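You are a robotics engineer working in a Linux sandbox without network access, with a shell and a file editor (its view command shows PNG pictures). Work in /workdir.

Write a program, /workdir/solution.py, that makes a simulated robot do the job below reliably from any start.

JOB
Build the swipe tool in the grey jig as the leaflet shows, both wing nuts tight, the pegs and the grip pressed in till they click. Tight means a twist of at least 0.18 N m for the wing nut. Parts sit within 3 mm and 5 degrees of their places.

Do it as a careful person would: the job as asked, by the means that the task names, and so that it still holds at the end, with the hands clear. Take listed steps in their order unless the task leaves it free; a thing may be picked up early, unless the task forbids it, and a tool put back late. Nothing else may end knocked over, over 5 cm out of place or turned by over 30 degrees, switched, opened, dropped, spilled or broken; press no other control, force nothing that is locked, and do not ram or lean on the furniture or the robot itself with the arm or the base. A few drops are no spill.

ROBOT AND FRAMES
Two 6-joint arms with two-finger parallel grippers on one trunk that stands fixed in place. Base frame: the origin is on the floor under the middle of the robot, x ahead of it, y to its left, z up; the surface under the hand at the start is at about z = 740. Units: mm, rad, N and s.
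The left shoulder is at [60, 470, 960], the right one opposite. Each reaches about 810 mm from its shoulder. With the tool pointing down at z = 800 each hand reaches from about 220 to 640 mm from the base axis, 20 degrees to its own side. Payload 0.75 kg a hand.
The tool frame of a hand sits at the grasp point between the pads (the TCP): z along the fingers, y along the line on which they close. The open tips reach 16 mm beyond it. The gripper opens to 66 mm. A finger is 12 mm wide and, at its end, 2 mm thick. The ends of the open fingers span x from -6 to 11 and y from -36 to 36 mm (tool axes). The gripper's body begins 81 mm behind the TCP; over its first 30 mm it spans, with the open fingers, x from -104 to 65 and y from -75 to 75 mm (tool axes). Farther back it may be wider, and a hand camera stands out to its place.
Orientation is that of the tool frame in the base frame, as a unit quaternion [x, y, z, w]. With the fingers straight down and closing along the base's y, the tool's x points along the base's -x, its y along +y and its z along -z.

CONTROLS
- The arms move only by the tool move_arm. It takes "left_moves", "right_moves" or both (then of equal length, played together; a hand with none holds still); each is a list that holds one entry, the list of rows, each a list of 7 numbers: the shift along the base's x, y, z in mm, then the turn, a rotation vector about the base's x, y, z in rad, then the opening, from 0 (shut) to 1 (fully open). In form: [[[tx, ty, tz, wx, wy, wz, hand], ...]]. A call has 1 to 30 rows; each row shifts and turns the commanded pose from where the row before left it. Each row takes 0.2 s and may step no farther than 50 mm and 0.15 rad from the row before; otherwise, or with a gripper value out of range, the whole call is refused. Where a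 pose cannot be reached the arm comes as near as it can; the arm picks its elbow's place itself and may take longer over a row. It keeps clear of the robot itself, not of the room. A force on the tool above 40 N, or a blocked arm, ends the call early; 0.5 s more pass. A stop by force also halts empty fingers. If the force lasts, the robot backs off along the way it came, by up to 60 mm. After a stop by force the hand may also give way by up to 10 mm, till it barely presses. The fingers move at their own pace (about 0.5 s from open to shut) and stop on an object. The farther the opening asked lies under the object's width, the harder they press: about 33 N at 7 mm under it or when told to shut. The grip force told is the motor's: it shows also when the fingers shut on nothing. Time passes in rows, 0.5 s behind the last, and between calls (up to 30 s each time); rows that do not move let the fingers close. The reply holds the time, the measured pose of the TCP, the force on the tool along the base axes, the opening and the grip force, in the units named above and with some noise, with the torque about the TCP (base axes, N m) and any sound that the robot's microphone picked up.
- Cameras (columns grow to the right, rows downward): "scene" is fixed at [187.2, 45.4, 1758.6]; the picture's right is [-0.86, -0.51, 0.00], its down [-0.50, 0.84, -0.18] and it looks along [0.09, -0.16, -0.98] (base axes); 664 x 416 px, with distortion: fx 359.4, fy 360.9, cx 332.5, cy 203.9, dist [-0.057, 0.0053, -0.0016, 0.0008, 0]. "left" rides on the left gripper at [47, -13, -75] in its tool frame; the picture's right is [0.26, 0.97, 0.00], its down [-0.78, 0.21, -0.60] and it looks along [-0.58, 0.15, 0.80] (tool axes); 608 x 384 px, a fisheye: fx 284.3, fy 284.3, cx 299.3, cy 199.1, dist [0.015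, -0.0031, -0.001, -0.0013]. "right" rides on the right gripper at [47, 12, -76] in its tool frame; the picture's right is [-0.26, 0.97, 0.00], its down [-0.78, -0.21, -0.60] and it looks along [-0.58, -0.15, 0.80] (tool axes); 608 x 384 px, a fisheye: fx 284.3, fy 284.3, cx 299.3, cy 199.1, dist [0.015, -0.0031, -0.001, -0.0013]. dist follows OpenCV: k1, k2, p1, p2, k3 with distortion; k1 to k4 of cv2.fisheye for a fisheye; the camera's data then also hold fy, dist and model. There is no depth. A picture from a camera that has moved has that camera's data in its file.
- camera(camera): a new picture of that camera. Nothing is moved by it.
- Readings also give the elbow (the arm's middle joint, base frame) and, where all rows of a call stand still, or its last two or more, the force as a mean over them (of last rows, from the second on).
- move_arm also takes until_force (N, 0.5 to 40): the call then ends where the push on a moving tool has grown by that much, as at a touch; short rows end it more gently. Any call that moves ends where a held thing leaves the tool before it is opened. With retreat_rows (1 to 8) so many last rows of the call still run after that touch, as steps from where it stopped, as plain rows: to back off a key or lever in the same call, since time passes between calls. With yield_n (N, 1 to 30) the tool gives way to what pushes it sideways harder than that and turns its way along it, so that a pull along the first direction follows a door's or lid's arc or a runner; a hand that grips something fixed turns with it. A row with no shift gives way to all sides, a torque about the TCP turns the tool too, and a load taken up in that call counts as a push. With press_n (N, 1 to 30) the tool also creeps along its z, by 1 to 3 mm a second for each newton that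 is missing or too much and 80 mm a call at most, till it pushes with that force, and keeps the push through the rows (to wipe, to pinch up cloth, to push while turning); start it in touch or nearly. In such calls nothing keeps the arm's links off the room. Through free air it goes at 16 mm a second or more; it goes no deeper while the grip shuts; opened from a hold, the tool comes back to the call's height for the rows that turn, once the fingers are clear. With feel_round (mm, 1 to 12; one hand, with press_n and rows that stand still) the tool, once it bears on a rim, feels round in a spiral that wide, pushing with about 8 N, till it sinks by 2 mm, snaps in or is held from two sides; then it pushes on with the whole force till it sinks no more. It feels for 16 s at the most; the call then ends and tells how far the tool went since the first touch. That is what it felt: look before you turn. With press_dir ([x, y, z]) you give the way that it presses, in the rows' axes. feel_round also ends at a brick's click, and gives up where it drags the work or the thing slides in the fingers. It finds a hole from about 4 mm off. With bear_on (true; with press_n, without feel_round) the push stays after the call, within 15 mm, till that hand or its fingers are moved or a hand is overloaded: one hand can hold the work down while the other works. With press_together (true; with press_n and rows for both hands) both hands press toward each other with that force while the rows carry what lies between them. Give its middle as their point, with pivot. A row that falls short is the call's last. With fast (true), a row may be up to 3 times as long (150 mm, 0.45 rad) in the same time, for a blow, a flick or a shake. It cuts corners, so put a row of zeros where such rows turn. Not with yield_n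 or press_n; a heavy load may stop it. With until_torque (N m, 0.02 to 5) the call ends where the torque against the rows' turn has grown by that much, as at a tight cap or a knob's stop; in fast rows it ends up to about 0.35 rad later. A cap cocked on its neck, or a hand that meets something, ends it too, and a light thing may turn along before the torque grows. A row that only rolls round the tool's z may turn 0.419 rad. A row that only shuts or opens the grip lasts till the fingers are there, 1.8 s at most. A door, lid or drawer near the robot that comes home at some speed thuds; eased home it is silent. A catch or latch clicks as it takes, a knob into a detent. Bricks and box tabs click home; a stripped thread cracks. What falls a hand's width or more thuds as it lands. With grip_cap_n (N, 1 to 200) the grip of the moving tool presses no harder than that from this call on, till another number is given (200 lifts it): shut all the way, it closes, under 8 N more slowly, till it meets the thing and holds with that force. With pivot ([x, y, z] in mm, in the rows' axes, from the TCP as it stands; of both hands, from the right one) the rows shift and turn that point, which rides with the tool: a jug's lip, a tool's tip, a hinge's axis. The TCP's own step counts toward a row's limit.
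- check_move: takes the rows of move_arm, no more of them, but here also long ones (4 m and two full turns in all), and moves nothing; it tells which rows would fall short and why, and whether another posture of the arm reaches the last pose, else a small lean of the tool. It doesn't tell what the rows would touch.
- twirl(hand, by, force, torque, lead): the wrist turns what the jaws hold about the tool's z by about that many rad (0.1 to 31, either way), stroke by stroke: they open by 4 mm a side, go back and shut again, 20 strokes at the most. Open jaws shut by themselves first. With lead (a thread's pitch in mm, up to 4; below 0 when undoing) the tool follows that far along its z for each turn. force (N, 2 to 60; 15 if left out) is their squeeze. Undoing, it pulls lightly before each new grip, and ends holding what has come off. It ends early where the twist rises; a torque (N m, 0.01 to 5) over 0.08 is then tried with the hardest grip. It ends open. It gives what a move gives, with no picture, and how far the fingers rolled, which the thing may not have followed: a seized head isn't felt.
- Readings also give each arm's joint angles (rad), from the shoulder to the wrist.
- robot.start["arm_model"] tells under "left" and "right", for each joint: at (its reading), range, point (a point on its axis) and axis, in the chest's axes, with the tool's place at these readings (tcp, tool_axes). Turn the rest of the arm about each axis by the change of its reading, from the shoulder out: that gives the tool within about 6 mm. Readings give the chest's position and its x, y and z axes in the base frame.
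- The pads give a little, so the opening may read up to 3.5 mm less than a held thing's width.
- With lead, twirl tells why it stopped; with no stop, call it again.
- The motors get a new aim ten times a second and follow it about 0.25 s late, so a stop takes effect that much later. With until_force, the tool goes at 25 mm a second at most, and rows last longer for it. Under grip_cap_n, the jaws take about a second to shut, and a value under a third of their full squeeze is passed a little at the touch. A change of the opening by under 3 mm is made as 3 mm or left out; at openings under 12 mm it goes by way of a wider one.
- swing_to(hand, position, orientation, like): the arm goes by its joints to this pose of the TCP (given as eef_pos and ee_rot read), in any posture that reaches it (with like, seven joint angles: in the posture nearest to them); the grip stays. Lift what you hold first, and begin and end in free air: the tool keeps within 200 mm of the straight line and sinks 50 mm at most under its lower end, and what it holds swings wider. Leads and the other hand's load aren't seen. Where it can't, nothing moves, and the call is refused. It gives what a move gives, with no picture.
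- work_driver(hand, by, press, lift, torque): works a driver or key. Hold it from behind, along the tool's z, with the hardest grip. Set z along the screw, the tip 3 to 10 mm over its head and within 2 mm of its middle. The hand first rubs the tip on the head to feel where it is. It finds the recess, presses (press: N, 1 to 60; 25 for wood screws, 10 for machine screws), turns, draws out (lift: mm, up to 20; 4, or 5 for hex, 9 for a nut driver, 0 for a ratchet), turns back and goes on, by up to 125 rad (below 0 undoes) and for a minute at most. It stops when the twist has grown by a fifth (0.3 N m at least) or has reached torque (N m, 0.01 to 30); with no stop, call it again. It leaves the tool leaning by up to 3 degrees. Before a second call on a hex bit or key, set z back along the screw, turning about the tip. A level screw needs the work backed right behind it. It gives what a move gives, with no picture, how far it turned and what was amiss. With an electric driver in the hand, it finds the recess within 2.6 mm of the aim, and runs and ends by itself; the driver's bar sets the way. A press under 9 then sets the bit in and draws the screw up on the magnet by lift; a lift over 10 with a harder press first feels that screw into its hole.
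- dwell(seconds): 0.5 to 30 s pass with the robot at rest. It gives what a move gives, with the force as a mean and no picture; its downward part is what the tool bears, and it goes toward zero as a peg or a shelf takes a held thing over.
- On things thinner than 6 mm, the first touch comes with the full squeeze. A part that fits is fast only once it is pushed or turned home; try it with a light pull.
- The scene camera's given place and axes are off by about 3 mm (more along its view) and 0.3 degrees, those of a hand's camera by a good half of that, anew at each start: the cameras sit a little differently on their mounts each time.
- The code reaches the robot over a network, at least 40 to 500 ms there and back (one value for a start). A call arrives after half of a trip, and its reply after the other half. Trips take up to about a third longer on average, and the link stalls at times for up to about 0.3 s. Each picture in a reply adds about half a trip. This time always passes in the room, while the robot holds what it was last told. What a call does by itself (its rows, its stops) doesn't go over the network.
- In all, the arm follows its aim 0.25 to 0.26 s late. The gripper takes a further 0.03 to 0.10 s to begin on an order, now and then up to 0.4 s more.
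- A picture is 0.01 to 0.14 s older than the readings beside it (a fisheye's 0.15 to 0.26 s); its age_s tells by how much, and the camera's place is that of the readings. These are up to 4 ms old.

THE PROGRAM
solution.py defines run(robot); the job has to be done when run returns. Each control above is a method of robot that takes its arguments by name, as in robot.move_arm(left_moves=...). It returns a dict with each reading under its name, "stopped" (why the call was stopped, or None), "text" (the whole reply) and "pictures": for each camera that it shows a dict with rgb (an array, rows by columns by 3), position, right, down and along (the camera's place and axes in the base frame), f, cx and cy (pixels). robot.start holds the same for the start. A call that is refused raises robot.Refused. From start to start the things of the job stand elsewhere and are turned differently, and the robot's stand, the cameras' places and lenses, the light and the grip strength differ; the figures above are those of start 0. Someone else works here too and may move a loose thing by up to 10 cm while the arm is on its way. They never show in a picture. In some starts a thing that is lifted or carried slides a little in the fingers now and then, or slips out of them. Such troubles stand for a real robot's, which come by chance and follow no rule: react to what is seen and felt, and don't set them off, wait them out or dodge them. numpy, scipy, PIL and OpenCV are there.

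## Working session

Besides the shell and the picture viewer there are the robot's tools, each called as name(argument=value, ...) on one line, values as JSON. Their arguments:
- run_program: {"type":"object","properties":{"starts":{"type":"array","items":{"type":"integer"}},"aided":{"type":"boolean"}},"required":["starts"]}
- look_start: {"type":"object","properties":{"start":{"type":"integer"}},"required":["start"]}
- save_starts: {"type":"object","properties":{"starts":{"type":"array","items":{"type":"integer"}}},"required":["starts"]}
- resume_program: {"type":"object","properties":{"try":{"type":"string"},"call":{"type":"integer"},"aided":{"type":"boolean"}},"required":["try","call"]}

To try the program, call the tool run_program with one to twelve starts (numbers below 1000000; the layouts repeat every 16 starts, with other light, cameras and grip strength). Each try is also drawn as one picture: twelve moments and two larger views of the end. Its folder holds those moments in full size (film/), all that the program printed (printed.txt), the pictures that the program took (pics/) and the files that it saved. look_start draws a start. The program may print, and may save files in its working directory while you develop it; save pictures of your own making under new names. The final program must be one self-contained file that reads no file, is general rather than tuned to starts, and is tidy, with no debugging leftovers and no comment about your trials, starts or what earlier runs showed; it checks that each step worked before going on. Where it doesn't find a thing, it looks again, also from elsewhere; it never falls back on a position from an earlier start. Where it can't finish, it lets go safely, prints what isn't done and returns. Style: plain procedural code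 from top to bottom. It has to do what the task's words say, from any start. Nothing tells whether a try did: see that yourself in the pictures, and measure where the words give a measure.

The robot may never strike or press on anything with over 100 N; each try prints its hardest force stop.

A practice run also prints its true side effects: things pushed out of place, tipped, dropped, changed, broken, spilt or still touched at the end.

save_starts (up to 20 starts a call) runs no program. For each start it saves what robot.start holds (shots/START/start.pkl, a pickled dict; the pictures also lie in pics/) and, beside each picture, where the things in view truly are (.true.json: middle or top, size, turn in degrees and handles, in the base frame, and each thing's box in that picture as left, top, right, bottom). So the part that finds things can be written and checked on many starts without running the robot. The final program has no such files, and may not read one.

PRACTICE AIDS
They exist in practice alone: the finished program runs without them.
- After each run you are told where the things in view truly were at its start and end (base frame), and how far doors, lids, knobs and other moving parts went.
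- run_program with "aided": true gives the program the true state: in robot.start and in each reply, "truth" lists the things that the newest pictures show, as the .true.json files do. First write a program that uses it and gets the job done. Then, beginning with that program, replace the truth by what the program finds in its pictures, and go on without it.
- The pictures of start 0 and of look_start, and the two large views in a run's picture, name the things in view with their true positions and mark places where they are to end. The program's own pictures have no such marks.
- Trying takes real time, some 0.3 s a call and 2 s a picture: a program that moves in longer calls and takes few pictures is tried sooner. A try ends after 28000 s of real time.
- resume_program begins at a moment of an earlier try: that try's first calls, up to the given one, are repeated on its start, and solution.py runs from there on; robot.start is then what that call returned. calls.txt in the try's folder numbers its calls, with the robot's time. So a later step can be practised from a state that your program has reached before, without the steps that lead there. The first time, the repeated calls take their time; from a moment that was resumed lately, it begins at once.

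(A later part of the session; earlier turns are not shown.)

```bash
cd /workdir/dev; cat src/00_head.py src/10_math.py src/20_arm.py
```

```text
"""Builds the swipe tool in its jig: sheet, rubber strip, clamp bar, wing nuts, pegs, grip.

The jig serves as a calibration target: every hand-camera picture of it refines the arms' joint
offsets, so that all poses here are true poses in the base frame (mm, rad). Parts are located by
fitting their edges to the pictures.
"""
from contextlib import suppress
from functools import lru_cache

import cv2
import numpy as np
from scipy.spatial import ConvexHull
from scipy.spatial.transform import Rotation

X, Y, Z = np.eye(3)
DOWN = np.diag([-1.0, 1.0, -1.0])
TABLE = 740.0


class Record:
    def __init__(self, **fields):
        vars(self).update(fields)


class Failed(Exception):
    """A step did not work."""


world = Record(dice=np.random.default_rng(0))
# ---------------------------------------------------------------- poses

def rot(vector):
    return cv2.Rodrigues(np.asarray(vector, float))[0]


def turn(axis, degrees):
    return rot(np.asarray(axis, float) * np.radians(degrees))


def pose(rotation=np.eye(3), position=(0, 0, 0)):
    T = np.eye(4)
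    T[:3, :3], T[:3, 3] = rotation, position
    return T


def shift(x, y, z):
    return pose(position=(x, y, z))


def raised(T, height):
    return shift(0, 0, height) @ T


def spin(axis, degrees):
    return pose(turn(axis, degrees))


def inv(T):
    return pose(T[:3, :3].T, -T[:3, :3].T @ T[:3, 3])


def apply(T, points):
    return np.asarray(points, float) @ T[:3, :3].T + T[:3, 3]


def unit(v):
    return v / (np.sqrt(np.einsum("...i,...i", v, v))[..., None] + 1e-12)


def gap(A, B):
    """Shift and rotation vector that lead from pose B to pose A."""
    return np.r_[A[:3, 3] - B[:3, 3], Rotation.from_matrix(A[:3, :3] @ B[:3, :3].T).as_rotvec()]


def small(twist):
    """Pose of a shift and rotation vector, or a stack of such."""
    T = np.zeros(twist.shape[:-1] + (4, 4))
    T[..., :3, :3] = Rotation.from_rotvec(twist[..., 3:].reshape(-1, 3)).as_matrix().reshape(T[..., :3, :3].shape)
    T[..., :3, 3], T[..., 3, 3] = twist[..., :3], 1
    return T


def blend(A, B, share):
    d = gap(B, A) * share
    return pose(rot(d[3:]) @ A[:3, :3], A[:3, 3] + d[:3])


def adjoint(T):
    """Carries a twist from the frame T to the frame that T is given in."""
    R = T[:3, :3]
    return np.block([[R, np.cross(T[:3, 3], R.T).T], [np.zeros((3, 3)), R]])


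def facing(heading, lean=0.0, roll=0.0):
    """Tool pointing down, its tip leaning towards the heading (camera side low), all in degrees."""
    return turn(Z, heading) @ turn(Y, -lean) @ turn(X, roll) @ DOWN


def bearing(v):
    return np.degrees(np.arctan2(v[1], v[0]))


def angle(a, b):
    return np.degrees(np.arccos(np.clip(unit(a) @ unit(b), -1, 1)))


def wrap(degrees, period=360):
    return (degrees + period / 2) % period - period / 2
# ---------------------------------------------------------------- arms

JOINT_AXES = (2, 1, 1, 2, 1, 2)
JOINT_LOW = np.array([-2.8, -1.3, 0.34, -2.85, 0.22, -2.9])
JOINT_HIGH = np.array([2.8, 1.4, 2.6, 2.85, 2.1, 2.9])
JOINT_NOISE = np.array([1.8, 1.8, 3, 6, 4, 7]) * 1e-3
BACK_OFF = np.array([8, 26, 20, 22, 18, 22]) * 1e-3
BIAS_LIMIT = np.array([8, 8, 10, 0.04, 0.04, 0.04])
JOINT_STIFFNESS = np.array([200, 280, 260, 90, 90, 10]) * 1e3
FULL_OPEN = 66.0
FINGERTIP, PAD = np.array([3.5, 0, 15.7]), np.array([3.5, 0, 11.5])


def chain(arm, angles):
    """Nominal tool pose, and the twist of each joint, for the given joint angles."""
    R, point, twists = np.eye(3), arm.shoulder, np.zeros((6, 6))
    for i, length in enumerate((0, arm.upper, arm.fore, 0, 0, arm.hand)):
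        a = R[:, JOINT_AXES[i]]
        twists[:, i] = (point[1] * a[2] - point[2] * a[1], point[2] * a[0] - point[0] * a[2],
                        point[0] * a[1] - point[1] * a[0], *a)
        R = rot(a * angles[i]) @ R
        point = point + length * R[:, 2]
    return pose(R, point), twists


def nominal_pose(arm, angles):
    return chain(arm, angles)[0]


def nominal_angles(arm, T):
    """Elbow-up joint angles for one nominal tool pose or a stack of them."""
    d = T[..., :3, 3] - arm.hand * T[..., :3, 2] - arm.shoulder
    a0, out = np.arctan2(d[..., 1], d[..., 0]), np.hypot(d[..., 0], d[..., 1])
    cosine = (out ** 2 + d[..., 2] ** 2 - arm.upper ** 2 - arm.fore ** 2) / (2 * arm.upper * arm.fore)
    a2 = np.arccos(np.clip(cosine, -1, 1))
    a1 = np.arctan2(out, d[..., 2]) - np.arctan2(arm.fore * np.sin(a2), arm.upper + arm.fore * np.cos(a2))
    c0, s0, c, s = np.cos(a0), np.sin(a0), np.cos(a1 + a2), np.sin(a1 + a2)
    back = np.stack([c0 * c, s0 * c, -s, -s0, c0, 0 * c, c0 * s, s0 * s, c], -1)
    M = back.reshape(a0.shape + (3, 3)) @ T[..., :3, :3]
    return np.stack([a0, a1, a2, np.arctan2(M[..., 1, 2], M[..., 0, 2]),
                     np.arccos(np.clip(M[..., 2, 2], -1, 1)), np.arctan2(M[..., 2, 1], -M[..., 2, 0])], -1)


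def footing(arm):
    """How the whole arm truly stands, against its nominal place."""
    return shift(*arm.shoulder) @ small(world.state[arm.states[18:]]) @ shift(*-arm.shoulder)


def tool_at(arm, angles):
    return footing(arm) @ nominal_pose(arm, angles)


def angles_for(arm, T):
    return nominal_angles(arm, inv(footing(arm)) @ T)


def slack(arm, angles):
    """Distance of true joint angles from the nearest limit; negative where a pose is out of reach."""
    angles = angles - world.state[arm.states[:6]]
    return np.minimum((angles - JOINT_LOW) * (1, 2, 0.45, 1, 1, 1), (JOINT_HIGH - angles) * (1, 2, 1, 1, 1, 1)).min(-1)


def reach(arm, tools):
    return slack(arm, angles_for(arm, tools))


def read_pose(name, reply):
    return pose(Rotation.from_quat(reply[name + "_ee_rot"]).as_matrix(), reply[name + "_eef_pos"])


def make_arm(name, index, start):
    model = start["arm_model"][name]
    chest = pose(np.array(start["chest axes"]).T, start["chest position"])
    shoulder, elbow, wrist, tcp = apply(chest, model["point"] + [model["tcp"]])[[1, 3, 5, 7]]
    arm = Record(name=name, shoulder=shoulder, upper=np.linalg.norm(elbow - shoulder),
                 fore=np.linalg.norm(wrist - elbow), hand=np.linalg.norm(tcp - wrist),
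                 side=np.sign(shoulder[1]), states=24 * index + np.arange(24), held=None, parked=False,
                 oriented=False)
    reading = pose(Rotation.from_matrix(chest[:3, :3] @ np.transpose(model["tool_axes"])).as_matrix(), tcp)
    arm.mount = inv(reading) @ camera_pose(start["pictures"][name])
    arm.reading = arm.aim = arm.last_look = nominal_angles(arm, reading)
    arm.width = arm.opening = FULL_OPEN
    arm.way, arm.bias, arm.landings = np.zeros(6), np.zeros(6), 0
    arm.play = np.array([2.7, 11, 8.3, 2.5, 4.5, 2]) * 1e-3
    arm.doubt = np.tile(np.diag([0.005, 0.0012]) ** 2, (6, 1, 1))
    arm.command, arm.adrift = command_for(arm, arm.reading), False
    return arm


def trailing(arm, angles):
    """How far each joint trails its command: by the arm's weight, and by friction in the way that it turns."""
    upper, fore = np.sin(angles[1]), np.sin(angles[1] + angles[2])
    return arm.way * arm.play - (0, 0.023 * upper + 0.003 * fore, 0.009 * fore, 0, 0, 0)


def command_for(arm, angles):
    return nominal_pose(arm, angles + trailing(arm, angles))


def offsets(arm, reading):
    """True minus read joint angles; the local part fades away from where it was last seen."""
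    state = world.state[arm.states]
    return state[:6] + state[12:18] * np.exp(-np.linalg.norm(reading - arm.last_look) / LOCAL_RANGE)


def true_angles(arm):
    return arm.reading + offsets(arm, arm.reading)


def tool(arm):
    return tool_at(arm, true_angles(arm))


def note(reply):
    for arm in world.arms:
        arm.reading = nominal_angles(arm, read_pose(arm.name, reply))
        arm.width = reply[arm.name + "_width"]
    world.reply, world.heard = reply, world.heard + reply["text"].partition("heard:")[2].partition("\n")[0]


def restart(arm):
    """The robot has given up its commanded pose; the next free move will show where that now is."""
    arm.aim, arm.way = arm.reading, np.zeros(6)
    arm.command, arm.adrift = command_for(arm, arm.reading), True


def send(arm, commands, **options):
    """Plays commanded poses, one to a row, at the arm's present opening."""
    rows = []
    for T in commands:
        step = gap(T, arm.command)
        parts = int(np.ceil(max(np.linalg.norm(step[:3]) / 48, np.linalg.norm(step[3:]) / 0.14, 1)))
        step = np.r_[(step[:3] / parts).round(1), (step[3:] / parts).round(4)]
        rows += [[*map(float, step), float(np.clip(arm.opening / FULL_OPEN, 0, 1))]] * parts
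        arm.command = pose(rot(parts * step[3:]) @ arm.command[:3, :3], arm.command[:3, 3] + parts * step[:3])
    for first in range(0, len(rows), 30):
        reply = world.robot.move_arm(**{arm.name + "_moves": [rows[first:first + 30]]}, **options)
        note(reply)
        trace(arm, rows[first:first + 30], reply)  # DBG
        if reply["stopped"]:
            restart(arm)
            raise Failed(reply["stopped"].split(";")[0])


def learn_play(arm, travel):
    """Tracks the robot's commanded pose, and each joint's play, from how far the joints have stopped short."""
    command = nominal_angles(arm, arm.command)
    arm.doubt += np.linalg.norm(travel) * np.diag([0.002, 0.0003]) ** 2
    for j in np.flatnonzero((travel * arm.way > 0.015) & (abs(arm.aim - arm.reading) < 0.04)):
        h, miss = np.array([1, arm.way[j]]), arm.aim[j] - arm.reading[j]
        gain = arm.doubt[j] @ h / (h @ arm.doubt[j] @ h + JOINT_NOISE[j] ** 2)
        command[j] -= gain[0] * miss
        arm.play[j] = np.clip(arm.play[j] + gain[1] * miss, 0.001, 0.03)
        arm.doubt[j] -= np.outer(gain, h @ arm.doubt[j])
    arm.command = nominal_pose(arm, command)


def drive(arm, path, learn=True):
    """Follows true joint angles, leading each joint by its play in the way that it turns."""
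    before, commands = arm.reading, []
    arm.aim, arm.way = arm.reading, np.zeros(6)
    for angles in path:
        step = angles - offsets(arm, angles - world.state[arm.states[:6]]) - arm.aim
        step[abs(step) < 3e-4] = 0
        arm.aim, arm.way = arm.aim + step, np.where(step == 0, arm.way, np.sign(step))
        commands.append(command_for(arm, arm.aim))
    send(arm, commands + commands[-1:])
    if np.linalg.norm(gap(nominal_pose(arm, arm.aim), nominal_pose(arm, arm.reading)) * (1, 1, 1, 900, 900, 900)) > 35:
        print('   restart in drive', vec(gap(nominal_pose(arm, arm.aim), nominal_pose(arm, arm.reading)) * DEG))  # DBG
        restart(arm)
    elif arm.adrift:
        arm.command, arm.adrift = command_for(arm, arm.reading), (arm.way * (arm.reading - before))[1] < 0.015
    elif learn and arm.reading[2] > 0.55:
        learn_play(arm, arm.reading - before)


def line(arm, A, B, step=25.0):
    """Joint angles along the straight way between two tool poses."""
    d = gap(B, A)
    rows = int(np.ceil(max(np.linalg.norm(d[:3]), 250 * np.linalg.norm(d[3:]), 1e-3) / step))
    return angles_for(arm, np.array([blend(A, B, (k + 1) / rows) for k in range(rows)]))


def sweep(a, b):
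    """Joint angles along the straight way between two postures."""
    rows = int(np.ceil(max((abs(b - a) * [600, 600, 500, 250, 300, 250]).max(), 1) / 28))
    return a + np.outer(np.arange(1, rows + 1) / rows, b - a)


def jacobian(arm, point):
    """Shift of a point and turn of the tool per joint angle."""
    twists = adjoint(footing(arm)) @ chain(arm, true_angles(arm))[1]
    return np.vstack([twists[:3] + np.cross(twists[3:].T, point).T, twists[3:]])


def aimed_off(arm, T, point=PAD):
    """Joint angles to ask for, so that the tool's point gets to where it is at T."""
    return angles_for(arm, pose(rot(arm.bias[3:]) @ T[:3, :3], apply(T, point) + arm.bias[:3]) @ shift(*-point))


def ease_off(arm):
    """Takes the lead off all joints but the shoulder, so that their friction holds them still."""
    lead = arm.way * arm.play * (1, 0, 1, 1, 1, 1)
    send(arm, [nominal_pose(arm, nominal_angles(arm, arm.command) - lead)] * 2)


def land(arm, T, point=PAD, tolerance=0.5, tries=8, arc=None):
    """Comes down to T along one short way, so that the joints' play repeats and can be aimed off.
    Arc: the way on which the shoulder alone is to go on down; a miss along it counts for little."""
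    back = angles_for(arm, raised(T, 14)) - angles_for(arm, T)
    back = np.where(back < 0, -1, 1) * np.maximum(abs(back), BACK_OFF)
    for attempt in range(tries):
        drive(arm, aimed_off(arm, T, point) + np.outer((1, 1, 0.58, 0.32, 0.16, 0.06, 0), back), learn=False)
        if arc is not None:
            ease_off(arm)
        miss = gap(T @ shift(*point), tool(arm) @ shift(*point))
        arm.bias = np.clip(arm.bias + miss / (1.15 + 0.55 * min(arm.landings, 5)), -BIAS_LIMIT, BIAS_LIMIT)
        arm.landings += 1
        error = np.linalg.norm(np.r_[miss[:3] + miss[2] * (-Z if arc is None else arc), miss[2:] * (0.2, 15, 15, 25)])
        if error < tolerance * (1 + 0.06 * attempt):
            break
    if np.linalg.norm(miss[:3]) > 10:
        restart(arm)
        raise Failed(f"the {arm.name} arm falls short")
    arm.error = error  # DBG


def sink(arm, depth, step=6.0, up=Z):
    """Lowers the command straight down from a landing."""
    rows = int(abs(depth) / step) + 1
    send(arm, [shift(*-up * depth * min(k / rows, 1)) @ arm.command for k in range(1, rows + 2)])


def feel_down(arm, depth):
    """Sinks by the shoulder alone, so far or until something bears the tool; tells whether the way was free."""
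    command, levels = nominal_angles(arm, arm.command), [apply(tool(arm), PAD)[2]]
    while levels[0] - levels[-1] < depth:
        command[1] += 0.002
        send(arm, [nominal_pose(arm, command)] * 2)
        levels.append(apply(tool(arm), PAD)[2])
        report_step(arm)  # DBG
        if len(levels) > 5 and levels[-5] - levels[-1] < 1:
            break
    report_felt()  # DBG
    return levels[0] - levels[-1] >= depth


def set_fingers(arm, opening, force=200, rows=3):
    opening = min(opening, FULL_OPEN)
    if opening != arm.opening:
        arm.opening = opening
        send(arm, [arm.command] * rows, grip_cap_n=force)
    return arm.width
```

```bash
cd /workdir/dev; cat src/80_nut.py src/90_main.py src/61_seats.py src/50_move.py; cat exp/full.py exp/common.py
```

```text
# ---------------------------------------------------------------- tightening a wing nut

FORK_WIDE, FORK, FORK_NARROW = 24.5, 21.0, 17.8
FORK_LEAD, FORK_POINT = 44.0, FINGERTIP + Z
SNUG, TIGHT = 0.21, 0.38


def on_stud(seat, height, yaw=0):
    return paddle_pose() @ shift(*seat.place[:2, 3], height) @ spin(Z, yaw)


def fork_pose(R):
    """Tool pose of orientation R that has the half-open fingers like a fork astride a nut at the origin.
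    A leaning fork sits lower and farther on, so that both fingers still meet the wings."""
    slant = R[:, 2] * (1, 1, 0)
    point = slant * (4.7 + 3.2 * (R[:, 0] @ unit(slant)) ** 2) + (9 - 4.3 * np.linalg.norm(slant)) * Z
    return pose(R, point - R @ FORK_POINT)


def orbits(part, seat):
    """For each arm and slant: fork poses all round the hand's own axis, and how far the wrist can roll on from each."""
    found, things = [], obstacles(part)
    for arm in world.arms:
        heading = outward(arm, middle(part)) - bearing(paddle_pose()[:, 0])
        for lean, aside in [(0, 0)] + [(lean, aside) for lean in range(4, 37, 4) for aside in (-30, 0, 30)]:
            grasps = np.array([fork_pose(facing(heading + aside, lean) @ roll[:3, :3]) for roll in spins(5)])
            tools = paddle_pose() @ raised(seat.place, 4) @ grasps
            angles, fine = angles_for(arm, tools), ease(arm, tools, FORK, things) > 1.5
            onward = fine & np.roll(fine, -1) & (abs(angles - np.roll(angles, -1, 0)).max(1) < 0.3)
            found.append(Record(arm=arm, grasps=grasps, cost=2 * lean + 150 * max(0.9 - angles[:, 2].mean(), 0) ** 2,
                                spans=5 * np.array([np.r_[np.roll(onward, -k), False].argmin() for k in range(72)])))
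    return found


def plan_stroke(part, options, wanted):
    """The cheapest stroke that turns the nut about as far as wanted. The lead is the angle between the closing line
    and the wings: the fingers come down between the wings, and meet them when the lead has shrunk."""
    best = Record(worth=-np.inf)
    for option in options:
        leads = (bearing(option.grasps[:, :2, 1].T) - bearing((inv(paddle_pose()) @ part.pose)[:, 1])) % 180
        progress = np.minimum(option.spans + FORK_LEAD - leads, wanted)
        worth = 80 * progress / wanted - option.cost - 0.3 * abs(leads - 85) - 25 * (option.arm is not part.seen_by)
        worth[(abs(leads - 90) > 25) | (progress < 40)] = -np.inf
        k = worth.argmax()
        if worth[k] > best.worth:
            idle = leads[k] - FORK_LEAD
            best = Record(worth=worth[k], arm=option.arm, grasp=option.grasps[k], idle=idle, span=idle + progress[k])
    if best.worth == -np.inf:
        raise Failed("no hand can turn the wing nut any farther")
    return best


def steer(arm, joints, gain, target, roll=0.0, onward=0.0):
    """Rolls the wrist, while the joints draw the fork to a target that moves onward; returns the miss."""
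    T, aim, count = tool(arm), nominal_angles(arm, arm.command), len(joints)
    here = apply(T, FORK_POINT)
    wanted = gain * (target - here) + onward + here - apply(T @ spin(Z, roll), FORK_POINT)
    aim[joints] += np.linalg.solve(jacobian(arm, here)[:count, joints], wanted[:count])
    aim[5] += np.radians(roll)
    send(arm, [nominal_pose(arm, aim)] * 3)
    report_steer(arm, target + onward, roll)  # DBG
    return apply(tool(arm), FORK_POINT) - target - onward


def set_fork(arm, T):
    """Brings the fork down to T; returns the miss. The shoulder is left to its friction, which keeps the height."""
    set_fingers(arm, FORK_WIDE)
    travel(arm, raised(T, 28))
    drive(arm, line(arm, tool(arm), raised(T, 16), 5), learn=False)
    for step in range(7):
        miss = steer(arm, [1, 3, 4], 0.6, apply(T, FORK_POINT))
        if miss[2] < 1.2 or step > 1 and miss[2] > 6:
            break
    arm.opening = FORK
    send(arm, [nominal_pose(arm, nominal_angles(arm, arm.command) - arm.play * (0, 0.5, 0, 0, 0, 0))])
    return miss


def turn_nut(part, seat, stroke, snug):
    """One stroke, cut short when the nut is tight or the fork strays or slips; returns the highest torque and the
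    nut's expected turn."""
    def target(roll):
        return apply(base @ fork_pose(stroke.grasp[:3, :3] @ turn(Z, roll)), FORK_POINT)

    arm, base, turned, torque, peak = stroke.arm, on_stud(seat, height(part, seat)), 0, 0, 0
    miss = set_fork(arm, base @ stroke.grasp)
    with suppress(Failed):
        while turned < stroke.span and np.linalg.norm(miss) < 7 and (peak < 0.25 or peak - 0.13 < torque < TIGHT):
            arm.opening, step = (FORK_NARROW, 8) if snug or peak > SNUG else (FORK, 20)
            step = min(max(step, min(stroke.idle - 10 - turned, 20)), stroke.span - turned)
            miss = steer(arm, [3, 4], 0.4, target(turned), step, target(turned + step) - target(turned))
            turned, torque = turned + step, -np.array(world.reply[arm.name + "_torque"]) @ tool(arm)[:3, 2]
            peak = max(peak, torque)
    report_stroke(stroke, turned, torque, miss)  # DBG
    set_fingers(arm, FORK + 8)
    send(arm, [arm.command @ spin(Z, -15)])
    drive(arm, line(arm, tool(arm), tool(arm) @ shift(0, 0, -30), 10), learn=False)
    part.seen_by = arm
    return peak, max(turned - stroke.idle, 0)


def see_nut(part, seat, turned):
    """Finds how the nut stands after a turn by about so much; returns how far it has truly turned."""
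    def yaw(T):
        return bearing((inv(paddle_pose()) @ T)[:, 0])

    before, level = yaw(part.pose), height(part, seat)
    unsettle_paddle()
    set_fingers(part.seen_by, 50)
    view = look(part.seen_by)
    guesses = [on_stud(seat, level - turned / 360, before - turned + more) for more in range(-36, 73, 4)]
    found = max((judge([view], NUT, fit([view], NUT, T, doubt(T, 0.5, 0.5, 0.3, 5))) for T in guesses), key=lambda found: found.merit)
    report_nut(part, view, found, turned, before)  # DBG
    part.pose = found.pose
    if found.match < 0.14 and not (locate(part, part.seen_by) and engaged(part, seat)):
        raise Failed("the wing nut is not to be seen on its stud")
    turned, seen = turned + wrap(before - yaw(part.pose) - turned, 180), height(part, seat)
    part.pose = on_stud(seat, max(0.7 * (level - turned / 360) + 0.3 * seen, seat.place[2, 3]), yaw(part.pose))
    return turned


def tighten(part, seat):
    """Turns the nut stroke by stroke, until it is down on the bar and has stood the torque, or again and again nearly so."""
    def is_down():
        return height(part, seat) < seat.place[2, 3] + 0.8

    options, best, stalls = orbits(part, seat), SNUG * is_down(), 0
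    for _ in range(40):
        torque, turned = turn_nut(part, seat, plan_stroke(part, options, 70 if best >= SNUG else 270), best >= SNUG)
        stalls = stalls + 1 if abs(see_nut(part, seat, turned)) < 15 else 0
        best = max(torque, best * (stalls > 0)) * is_down()
        if best >= TIGHT - 0.02 * min(stalls, 2):
            part.fast = True
            return
    raise Failed("the wing nut does not get tight")
# ---------------------------------------------------------------- the job

def clear_the_way():
    """Moves one small part from where the sheet would shut it in; tells whether none is left there."""
    for part in world.parts:
        if not part.kind.long and distance(apply(part.pose, part.kind.points), [(SHEET, paddle_pose())]).min() < 35:
            part = confirm(part)
            move = take(part, staging_places(part, part.kind.rests[0]))
            put_down(move.arm, move.place)
            return False
    return True


def fill(seat):
    """Looks how far a seat's part has got and takes it one step farther; tells whether it is home."""
    loose = [part for part in world.parts if part.kind is seat.kind and part.seat in (None, seat)]
    target = apply(paddle_pose(), seat.place[:3, 3])
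    part = confirm(min(loose, key=lambda part: np.linalg.norm(middle(part) - target))) if loose else hunt(seat.kind)
    report_state(part, seat)  # DBG
    part.seat = None
    upright = angle(part.pose[:3, 2], Z) < {PEG_KIND.name: 3.5, GRIP_KIND.name: 6}.get(seat.kind.name, 12)
    popped = world.heard.rfind("pop") > world.heard.rfind("snap")
    home = part.fast and upright and not popped and height(part, seat) < seat.place[2, 3] + 1.8
    if not engaged(part, seat):
        part.fast = False
        move = take(part, paddle_pose() @ seat.goals)
        if move.final:
            insert(move.arm, seat)
        else:
            put_down(move.arm, move.place)
    elif seat.snaps and not home:
        press_again(part, seat)
    elif seat.kind is NUT_KIND and not home:
        tighten(part, seat)
    else:
        yaw = bearing((inv(paddle_pose()) @ part.pose)[:, 0]) if seat.kind is NUT_KIND else 0
        part.seat, part.pose = seat, paddle_pose() @ seat.place @ spin(Z, yaw)
    return part.seat is seat


def persist(step, *arguments):
    """Repeats a step until it tells that it is done, tidying up after each mishap."""
    world.misses, mishaps, untidy = [], 0, False
    for _ in range(30):
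        try:
            if untidy:
                recover()
            untidy = False
            checkpoint(f'c{world.robot.calls}')  # DBG
            if step(*arguments):
                return
        except Failed as trouble:
            mishaps, untidy = mishaps + 1, True
            if mishaps > 12:
                raise
            print(f"Trying again: {trouble}.")
    raise Failed("a part keeps coming to lie wrongly")


def run(robot):
    vars(world).update(robot=robot, jig_found=False, parts=[], furniture=[], views=[], misses=[], blanks=[], heard="")
    start_calibration()
    world.arms = [make_arm(name, index, robot.start) for index, name in enumerate(("left", "right"))]
    try:
        for arm in world.arms:
            calibrate_arm(arm)
        pin_jig()
        take_stock()
        persist(clear_the_way)
        for seat in SEATS + SEATS[-3:-1]:  # the pegs are checked once more at the end
            persist(fill, seat)
        print("The swipe tool is built.")
    except (Failed, robot.Refused) as trouble:
        undone = [seat.name for seat in SEATS if not any(part.seat is seat for part in world.parts)]
        print(f"Given up: {trouble}. Not done: {', '.join(undone)}.")
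    try:
        recover()
        for arm in world.arms:
            park(arm)
    except (Failed, robot.Refused) as trouble:
        print(f"The hands may not be clear: {trouble}.")
# ---------------------------------------------------------------- the leaflet's steps

def make_seat(name, kind, place, entry, release, turns, joints=((0, 0, 0),), snaps=False):
    """Place: in the paddle's frame. Entry, release: heights at which the part first touches, and is let go.
    Turns: ways round that it may go in. Joints: points of the part that have to match the paddle."""
    return Record(name=name, kind=kind, place=shift(*place), entry=entry, release=release, joints=joints, snaps=snaps,
                  goals=shift(*place[:2], release) @ turns)


HOLES = ((0, -STUD, 0), (0, STUD, 0))
SEATS = [make_seat("sheet", SHEET_KIND, (0, 0, 0), STUD_TOP, 8, np.array([spin(Y, -tip) for tip in (0, 3, 6)]), (*HOLES, (30, 0, 0))),
         make_seat("rubber strip", RUBBER_KIND, (0, 0, 2), STUD_TOP, 10, spins(180), HOLES),
         make_seat("clamp bar", BAR_KIND, (0, 0, 5), STUD_TOP, 13, spins(180), HOLES),
         make_seat("first wing nut", NUT_KIND, (0, -STUD, 11), STUD_TOP, 18, spins(10)),
         make_seat("second wing nut", NUT_KIND, (0, STUD, 11), STUD_TOP, 18, spins(10)),
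         make_seat("first peg", PEG_KIND, (0, -PEG_HOLE, 0), 7.6, 2, spins(10), snaps=True),
         make_seat("second peg", PEG_KIND, (0, PEG_HOLE, 0), 7.6, 2, spins(10), snaps=True),
         make_seat("grip", GRIP_KIND, (np.mean(GRIP_HOLES), 0, 0), 8, 2, spins(180), ((-32, 0, 0), (32, 0, 0)), True)]


def joints(part, seat):
    return apply(inv(paddle_pose()) @ where(part), seat.joints)


def height(part, seat):
    return joints(part, seat)[:, 2].max()


def engaged(part, seat):
    """Whether the part is on its studs or in its holes, if not yet home."""
    off = np.linalg.norm((joints(part, seat)[:, None] - apply(seat.place, seat.joints))[..., :2], axis=-1)
    highest = seat.entry - 0.5 if seat.snaps else seat.release + 3.5
    return off.min(1).max() < 6 and height(part, seat) < highest and where(part)[2, 2] > 0.9
# ---------------------------------------------------------------- getting about without collisions

TABLE_TOP = make_shape([box((-2000, 2000), (-2000, 2000), (TABLE - 500, TABLE))])
ROBOT_STAND = make_shape([box((-2000, 170), (-2000, 2000), (0, 870))])


def where(part):
    return tool(part.holder) @ part.in_hand if part.holder else part.pose


def middle(part):
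    return apply(where(part), part.kind.middle)


def fixtures():
    jig = [(JIG, jig_pose()), (PLATE, jig_pose()), (PADDLE, paddle_pose())] if world.jig_found else []
    return jig + [(thing.shape, thing.pose) for thing in world.furniture]


def obstacles(but=None):
    parts = [(part.shape, part.pose) for part in world.parts if not part.holder and part is not but]
    return [(TABLE_TOP, np.eye(4)), (ROBOT_STAND, np.eye(4))] + fixtures() + parts


def distance(points, things):
    """Distance of each point from the nearest box of the things, up to 40 mm."""
    flat = np.ascontiguousarray(points.reshape(-1, 3).T, np.float32)
    result = np.full(flat.shape[1], 40.0)
    for shape, T in things:
        local = np.float32(T[:3, :3].T) @ (flat - np.float32(T[:3, 3:]))
        for centre, half in np.float32(shape.boxes)[..., None]:
            beyond = abs(local - centre) - half
            near = np.flatnonzero(beyond.max(0) < 40)
            beyond = beyond[:, near]
            result[near] = np.minimum(result[near], np.linalg.norm(beyond.clip(0), axis=0) + beyond.max(0).clip(None, 0))
    return result.reshape(points.shape[:-1])


def clearance(tools, opening, things, load=np.zeros((0, 3))):
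    """Room to spare round the hand, and the points of its load, at each of the tool poses."""
    points = np.vstack([FINGER_POINTS, FINGER_POINTS * (1, -1, 1), BODY_POINTS, load])
    side = np.r_[np.repeat([0.5, -0.5], len(FINGER_POINTS)), np.zeros(len(BODY_POINTS) + len(load))]
    need = 0.05 * (FINGERTIP[2] - points[:, 2]) * (np.arange(len(points)) < len(points) - len(load))
    points = points + (np.reshape(opening, (-1, 1)) * side)[..., None] * Y
    return (distance(points @ tools[:, :3, :3].swapaxes(1, 2) + tools[:, None, :3, 3], things) - need).min(1)


def way_out(T):
    """Upwards within the plane of the pads."""
    return unit(Z - T[..., 2, 1:2] * T[..., :3, 1])


def ease(arm, tools, openings, things):
    """How comfortably the arm takes each tool pose, at all its openings, and gets there from above; below zero it cannot."""
    above = tools.copy()
    above[:, :3, 3] += 35 * way_out(tools)
    result = 40 * np.minimum(reach(arm, tools), reach(arm, above) + 0.05)
    result[(result < 0) | (tools[:, 2, 2] > -0.48)] = -np.inf
    for opening in (openings + np.zeros((len(tools), 1))).T:
        open_ones = np.flatnonzero(result > -10)
        for chunk in np.split(open_ones, range(1000, len(open_ones), 1000)) if len(open_ones) else ():
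            result[chunk] = np.minimum(result[chunk], 2 * clearance(tools[chunk], opening[chunk], things))
    return result


def load_points(arm):
    """Points of the held part, and of the circle that it may sweep if it dangles."""
    if not arm.held:
        return np.zeros((0, 3))
    return np.vstack([apply(arm.held.in_hand, arm.held.shape.edges[::4, :3]), PAD + arm.held.dangle * spins(15, Y)[:, :3, 0]])


def find_way(arm, T):
    """Joint angles that swing the arm to the tool pose T, raised and drawn in as far as is needed."""
    start, goal, things, best = true_angles(arm), angles_for(arm, T), obstacles(), (-10, None)
    for lift, pull in ((0, 0), (0.06, 0), (0.14, 0), (0.14, 0.3), (0.28, 0), (0.28, 0.4), (0.4, 0.8), (0.1, 0.8)):
        detour = np.array([0, -lift - 0.6 * pull, pull, 0, 0, 0])
        stops = [start, start + detour, goal + detour, goal] if lift else [start, goal]
        path = np.vstack([sweep(a, b) for a, b in zip(stops, stops[1:])])
        room = clearance(np.array([tool_at(arm, a) for a in [start, *path]]), arm.width, things, load_points(arm))
        spare = room.min() - min(14, room[0] - 0.5, room[-1] - 0.5)
        if len(room) > 8:
            spare = min(spare, room[3:-3].min() - 14)
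        if spare > best[0]:
            best = spare, path
        if spare >= 0:
            break
    return best[1]


def travel(arm, T, aside=False):
    """Brings the tool to T, with the other arm out of the way."""
    for other in world.arms:
        if other is not arm and not other.parked and not aside:
            park(other)
    path = find_way(arm, T)
    if path is None:
        raise Failed(f"the {arm.name} arm finds no free way")
    arm.bias, arm.landings, arm.parked = np.zeros(6), 0, aside
    drive(arm, path)


def gaze(arm, point, R, distance):
    """Tool pose of orientation R whose camera has the point in the free part of its picture."""
    lens = lens_in_hand(arm)
    return pose(R, point - R @ apply(lens, distance * unit(np.array([0, -0.3, 1]))))


def park(arm):
    travel(arm, pose(facing(0), (330, arm.side * 450, 980)), aside=True)


def outward(arm, point):
    return bearing(point - arm.shoulder)
@guarded
def run(robot):
    begin(robot)
    try:
        if not RESUME:
            world.tag = 'cal'
            for arm in world.arms: calibrate_arm(arm)
            pin_jig(); world.tag = 'survey'; take_stock(); checkpoint('stock')
        if not any(p.seat for p in world.parts): persist(clear_the_way)
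        for k, seat in enumerate(SEATS):
            if not any(p.seat is seat for p in world.parts):
                persist(fill, seat); checkpoint(f's{k}')
        for seat in SEATS[-3:-1]: persist(fill, seat)
        say('built', world.reply['time_s'], 'calls', world.robot.calls, 'views', len(VIEWS), 'cpu', round(time.process_time()))
    except (Failed, robot.Refused) as trouble:
        say('GIVEN UP', world.tag, trouble)
    recover()
    for arm in world.arms: park(arm)
class Counted:
    def __init__(self, robot, calls=0): self.r, self.calls, self.Refused, self.start = robot, calls, robot.Refused, robot.start; self.seen = {(t['name'], tuple(t.get('centre', ()))): t for t in robot.start.get('truth', [])}
    def __getattr__(self, name):
        def call(**k):
            self.calls += 1
            reply = getattr(self.r, name)(**k)
            for t in reply.get('truth', []): self.seen[t['name'], tuple(t.get('centre', ()))] = t
            if 'truth' in reply: self.truth = reply['truth']
            return reply
        return call
def checkpoint(name):
    robot = world.robot; d = {k: v for k, v in vars(world).items() if k not in ('robot', 'reply', 'views', 'layers')}
    class P(pickle.Pickler):
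        def persistent_id(self, o):
            if o is Record: return 'Record'
            if any(o is s for s in SEATS): return 'SEATS[%d]' % SEATS.index(o)
            if isinstance(o, Record) and (hasattr(o, 'solids') or hasattr(o, 'twins')):
                for k, v in globals().items():
                    if v is o and k.isupper(): return k
    with open(f'cp_{name}.pkl', 'wb') as f: P(f).dump(d)
    print(f'== checkpoint {name} call {robot.calls} t={world.reply["time_s"]} cpu={time.process_time():.0f}')
def restore(blob):
    import io
    class U(pickle.Unpickler):
        def persistent_load(self, k): return eval(k)
    vars(world).update(U(io.BytesIO(blob)).load())
def begin(robot):
    world.robot, world.jig_found, world.parts, world.furniture = Counted(robot), False, [], []; world.views = []
    debug_to_file()
    if RESUME:
        restore(zlib.decompress(base64.b64decode(RESUME[0]))); world.robot.calls = RESUME[1]; world.reply = robot.start
        return world.arms
    start_calibration()
    world.arms = [make_arm(n, i, robot.start) for i, n in enumerate(('left', 'right'))]
    return world.arms
def guarded(f):
    import traceback
    def run(robot):
        try: f(robot)
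        except Exception: say(traceback.format_exc())
        finally: dump()
    return run
KINDS={'swipe sheet': SHEET_KIND, 'rubber strip': RUBBER_KIND, 'clamp bar': BAR_KIND, 'wing nut': NUT_KIND, 'guide peg': PEG_KIND, 'teal grip': GRIP_KIND}
```

```bash
cd /workdir/dev; cat dbg.py; cat brief.sh pushes.sh; ls /workdir/runs | tail -12
```

```text
import pickle, time, json, base64, zlib
np.set_printoptions(precision=2, suppress=True, linewidth=200)
TRACE, VIEWS = [], []
say = print
vars(world).update(jig_found=False, parts=[], furniture=[], views=[], misses=[], blanks=[], heard="")
def debug_to_file():
    global print
    f = open('debug.txt', 'w')
    print = lambda *a: say(*a, file=f, flush=True)
def trace(arm, rows, reply):
    TRACE.append(dict(arm=arm.name, rows=rows, command=arm.command.copy(), aim=arm.aim.copy(), way=arm.way.copy(), droop=np.zeros(6), play=arm.play.copy(),
                      reading=arm.reading.copy(), tool=tool(arm), reply={k: v for k, v in reply.items() if k != 'pictures'}))
def keep(view):
    d = {k: v for k, v in vars(view).items() if k not in ('arm', 'rgb', 'covers', 'fields')}
    d.update(name=view.arm.name, jpg=cv2.imencode('.png', view.rgb.astype(np.uint8))[1], paddle=paddle_pose(), call=len(TRACE), tag=getattr(world, 'tag', ''))
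    view.index = len(VIEWS)
    VIEWS.append(d)
def dump():
    st = dict(state=world.state, covariance=world.covariance, arms=[{k: v for k, v in vars(a).items() if k != 'held'} for a in world.arms], things=getattr(world, 'things', None), jig=jig_pose())
    pickle.dump(dict(trace=TRACE, views=VIEWS, **st), open('log.pkl', 'wb'))
def load_view(d):
    v = Record(**d); v.rgb = cv2.imdecode(d['jpg'], 1); v.covers = []; v.fields = {}
    if hasattr(v, 'focal'): v.lens = np.r_[v.focal, v.centre, v.lens[:4][::-1]].tolist()
    return v
def canvas(view, s=2):
    return cv2.resize(view.rgb[..., ::-1].clip(0, 255).astype(np.uint8), None, fx=s, fy=s, interpolation=cv2.INTER_CUBIC)
def dots(im, uv, s=2, col=(0, 255, 0), r=10):
    for p in (uv + .5) * s - .5:
        if np.abs(p).max() < 9000: cv2.circle(im, (int(round(p[0] * 16)), int(round(p[1] * 16))), r, col, -1, cv2.LINE_AA, 4)
    return im
def overlay(view, items, s=2, im=None):
    im = canvas(view, s) if im is None else im
    for k, (shape, T) in enumerate(items):
        dots(im, edge_geometry(view, T, visible_edges(view, shape, T))[0], s, [(0, 255, 0), (255, 0, 255), (255, 255, 0), (0, 0, 255)][k % 4])
    return im
def crop(im, view, point, s, half):
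    c = ((pixels(view, np.array(point, float)) + .5) * s).astype(int)
    return cv2.getRectSubPix(im, (2 * half, 2 * half), (float(c[0]) - .5, float(c[1]) - .5))
def tile(ims, cols):
    ims = list(ims)
    while len(ims) % cols: ims.append(ims[0] * 0)
    return np.vstack([np.hstack(ims[k:k + cols]) for k in range(0, len(ims), cols)])
SHAPES = lambda: {'swipe sheet': SHEET, 'rubber strip': RUBBER, 'clamp bar': BAR, 'wing nut': NUT, 'guide peg': PEG, 'teal grip': GRIP}
def truth_map(things, J):
    c = ([t['centre'] for t in things if t['name'] == 'swipe paddle'] + [J[:3, 3] - (67.5, 0, 0)])[0]
    return J @ shift(-(round((c[0] + 67.5 - 445.5) / 50) * 50 + 445.5), -(round((c[1] - 25) / 50) * 50 + 25), -761)
def truth_pose(t, M):
    T, n, tilt = M @ pose(turn(Z, t['yaw']), t['centre']), t['name'], t.get('tilt', 0)
    if n == 'swipe sheet': return T @ spin(Z, 90) @ shift(-16, 0, -1)
    if n == 'rubber strip': return T @ spin(Z, 90) @ shift(0, 0, -1.5)
    if n == 'clamp bar': return T @ spin(Z, 90) @ shift(0, 0, -3)
    if n == 'wing nut': return T @ spin(X, tilt) @ spin(Z, 90) @ shift(0, 0, -9)
    if n == 'guide peg': return T @ spin(Y, tilt) @ shift(0, 0, -8)
    if n == 'teal grip': return T @ spin(Z, 90) @ shift(0, 0, -3)
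    return T
TRUE_NAME = {'sheet': 'swipe sheet', 'rubber strip': 'rubber strip', 'clamp bar': 'clamp bar', 'wing nut': 'wing nut', 'peg': 'guide peg', 'grip': 'teal grip'}
DEG = np.array([1, 1, 1, 57.3, 57.3, 57.3])
def vec(v, n=1): return '[' + ' '.join(f'{x:.{n}f}' for x in v) + ']'
def true_of(part, T=None):
    things = [t for t in getattr(world.robot, 'truth', []) if t['name'] == TRUE_NAME[part.kind.name]]
    if not things: return ''
    if getattr(world, 'things', None) is None: world.things = list(world.robot.seen.values())
    m = apply(where(part) if T is None else T, (0, 0, 8) if part.kind is PEG_KIND else (0, 0, 3) if part.kind is GRIP_KIND else part.kind.middle); M = truth_map(world.things, jig_pose())
    t = min(things, key=lambda t: np.linalg.norm(apply(M, t['centre']) - m))
    return f"true{vec(apply(M, t['centre']) - m, 0)} tilt {t.get('tilt')}"
def stamp(): return f"#{world.robot.calls} v{len(VIEWS) - 1}"
def mark(part, view, T): VIEWS[view.index].setdefault('fits', []).append((TRUE_NAME[part.kind.name], T))
def spot(part): return vec(apply(inv(paddle_pose()), middle(part)), 0)
def report_locate(part, best, views):
    for v in views: mark(part, v, best.pose)
    print(stamp(), 'locate', part.kind.name, part.seen_by.name[0], spot(part), 'n', len(views), f'belief {best.belief:.2f} ({best.match:.2f} {best.merit:.1f} {best.share:.2f}) moved', vec(apply(best.pose, part.kind.middle) - middle(part), 0), f'tilt {angle(plain(part.kind, best.pose)[:3, 2], Z):.0f}', true_of(part, best.pose))
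def report_state(part, seat):
    world.tag = seat.name
    print(stamp(), '==', seat.name, spot(part), 'engaged' if engaged(part, seat) else 'loose', f'h {height(part, seat):.1f}' if engaged(part, seat) else '', 'fast' * bool(part.fast))
def report_plan(part, m):
    lean = lambda T: round(angle((T @ m.grasp)[:3, 2], -Z))
    print(stamp(), 'plan', m.arm.name[0], f'cost {m.cost:.1f}', 'loose' * m.loose, f'lean {lean(part.pose)}>{lean(m.place)}', 'at', vec(apply(m.grasp, PAD), 0), 'final' if m.final else 'stage ' + vec(apply(inv(paddle_pose()) @ m.place, part.kind.middle), 0))
def report_hover(part, view, f):
    mark(part, view, f.pose)
    print(stamp(), f'  hover share {f.share:.2f} match {f.match:.2f}', 'MOVED' * bool(f.shifted), vec(gap(f.pose, part.pose) * DEG), true_of(part, f.pose))
def report_hand(part, view, f):
    mark(part, view, f.pose)
    print(stamp(), f'  hand {f.share:.2f} {f.match:.2f} {f.merit:.1f}', 'SLID' * bool(f.shifted), vec(gap(inv(view.tool) @ f.pose, part.grasped) * DEG), 'cal' * bool(view.calibrated), true_of(part, f.pose))
def report_over(arm, seat, nudge, error):
    part = arm.held; r = inv(paddle_pose()) @ where(part)
    print(stamp(), f'  over {nudge} err {error:.1f}', vec(r[:3, 3] - (*seat.place[:2, 3], 0)), f'tilt {angle(r[:3, 2], Z):.1f} yaw {wrap(bearing(r[:, 0]), 180):.1f} F', vec(world.reply[arm.name + '_wrist_force'], 0), true_of(part))
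STEPS = []
def report_step(arm):
    STEPS.append(vec((inv(paddle_pose()) @ (where(arm.held) if arm.held else tool(arm) @ shift(*FINGERTIP)))[:3, 3]))
def report_felt():
    print('     felt', ''.join(STEPS)); STEPS.clear()
def report_push(arm, force, moved):
    print(f'     push {force}', vec(moved), vec(world.reply[arm.name + '_wrist_force'], 0), world.heard)
def true_paddle():
    for t in getattr(world.robot, 'truth', []):
        if t['name'] == 'swipe paddle': return f"P{t['centre']} {t['yaw']} {t.get('tilt')}"
    return ''
STEER = []
def report_steer(arm, target, roll):
    tq = -np.array(world.reply[arm.name + "_torque"]) @ tool(arm)[:3, 2]
    miss = (apply(tool(arm), FORK_POINT) - target) @ turn(Z, outward(arm, target))
    STEER.append(f'{roll:.0f}:{vec(miss)}{100 * tq:.0f}')
    if tq > 0.17 and 'truth' in world.robot.start and LOOK_LOADED:
        world.robot.camera(camera=arm.name)
        print('       ', f'{tq:.2f}', vec(world.reply[arm.name + '_wrist_force'], 0), vec(miss), arm.width, true_paddle(), [t['yaw'] for t in getattr(world.robot, 'truth', []) if t['name'] == 'wing nut'])
LOOK_LOADED = False
def report_stroke(s, turned, torque, miss):
    worst = np.abs([[float(x) for x in t[t.index('[') + 1:t.index(']')].split()] for t in STEER if not t.startswith('0:')] or [miss]).max(0)
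    print(stamp(), f'  stroke {s.arm.name[0]} lean {angle(s.grasp[:3, 2], -Z):.0f} q2 {s.arm.reading[2]:.2f} idle {s.idle:.0f} span {turned:.0f}/{s.span:.0f} down {sum(t.startswith("0:") for t in STEER)} worst', vec(worst), 'tq', ' '.join(t.split(']')[1] for t in STEER if not t.startswith('0:')))
    print('         ~', ' '.join(STEER)); STEER.clear()
    if PROBE_TORQUE and torque > 0.15:
        arm, out = s.arm, []
        for rows in (1, 1, 1, 3, 3, 6, 6, 12):
            send(arm, [arm.command] * rows); out.append(f"{rows}:{-np.array(world.reply[arm.name + '_torque']) @ tool(arm)[:3, 2]:.2f}/{1000 * (nominal_angles(arm, arm.command) - arm.reading)[5]:.0f}")
        print('      probe', *out)
PROBE_TORQUE = False
def report_nut(part, view, f, turned, before):
    mark(part, view, f.pose); r = inv(paddle_pose()) @ f.pose
    print(f'      nut match {f.match:.2f} z {r[2, 3]:.1f} turned {turned:.0f}{wrap(before - bearing(r[:, 0]) - turned, 180):+.0f}', 'cal' * bool(view.calibrated), true_of(part, f.pose))
#!/bin/bash
# brief.sh RUNFOLDER : one line per event
grep -v '^         ~\|checkpoint\|  hand \|at grasp\|   width\|  hover \|felt\|   put \|nut match\|over release\|over down' $1/debug.txt | awk '
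/ locate /{ if ($0 ~ /belief [01]\.[0-3]/ || $0 ~ /belief 0/) {low++}; next}
/stroke/{ns++; last=$0; next}
{ if (ns) {print "     " ns " strokes; last:" substr(last, index(last,"stroke")+6, 120); ns=0}
  if (low) {print "     (" low " weak locates)"; low=0} }
/push /{p=p " " $2 ":" $5; if ($NF ~ /snap/) p=p "!"; next}
{ if (p) {gsub(/\]/,"",p); print "     push" p; p=""}; print substr($0,1,110)}'
#!/bin/bash
awk '/== first peg/{f=1} f' $1/debug.txt | grep -v 'checkpoint\|felt\|hand \|hover\|at grasp\|width\| plan \| put ' | awk '
/push /{gsub(/[\[\]]/,""); p=p " " $2 ":(" $3 "," $4 "," $5 ")" $8 ($9?"!":""); next}
{ if (p) {print "     push" p; p=""}
  if ($0 ~ / locate /) {sub(/n [0-9] belief.*moved \[[^]]*\]/,"")}; print substr($0,1,110)}'
045_start114
045_start115
045_start117
045_start122
046_start134
046_start135
046_start137
046_start140
047_start130
047_start141
048_start130
048_start141
```

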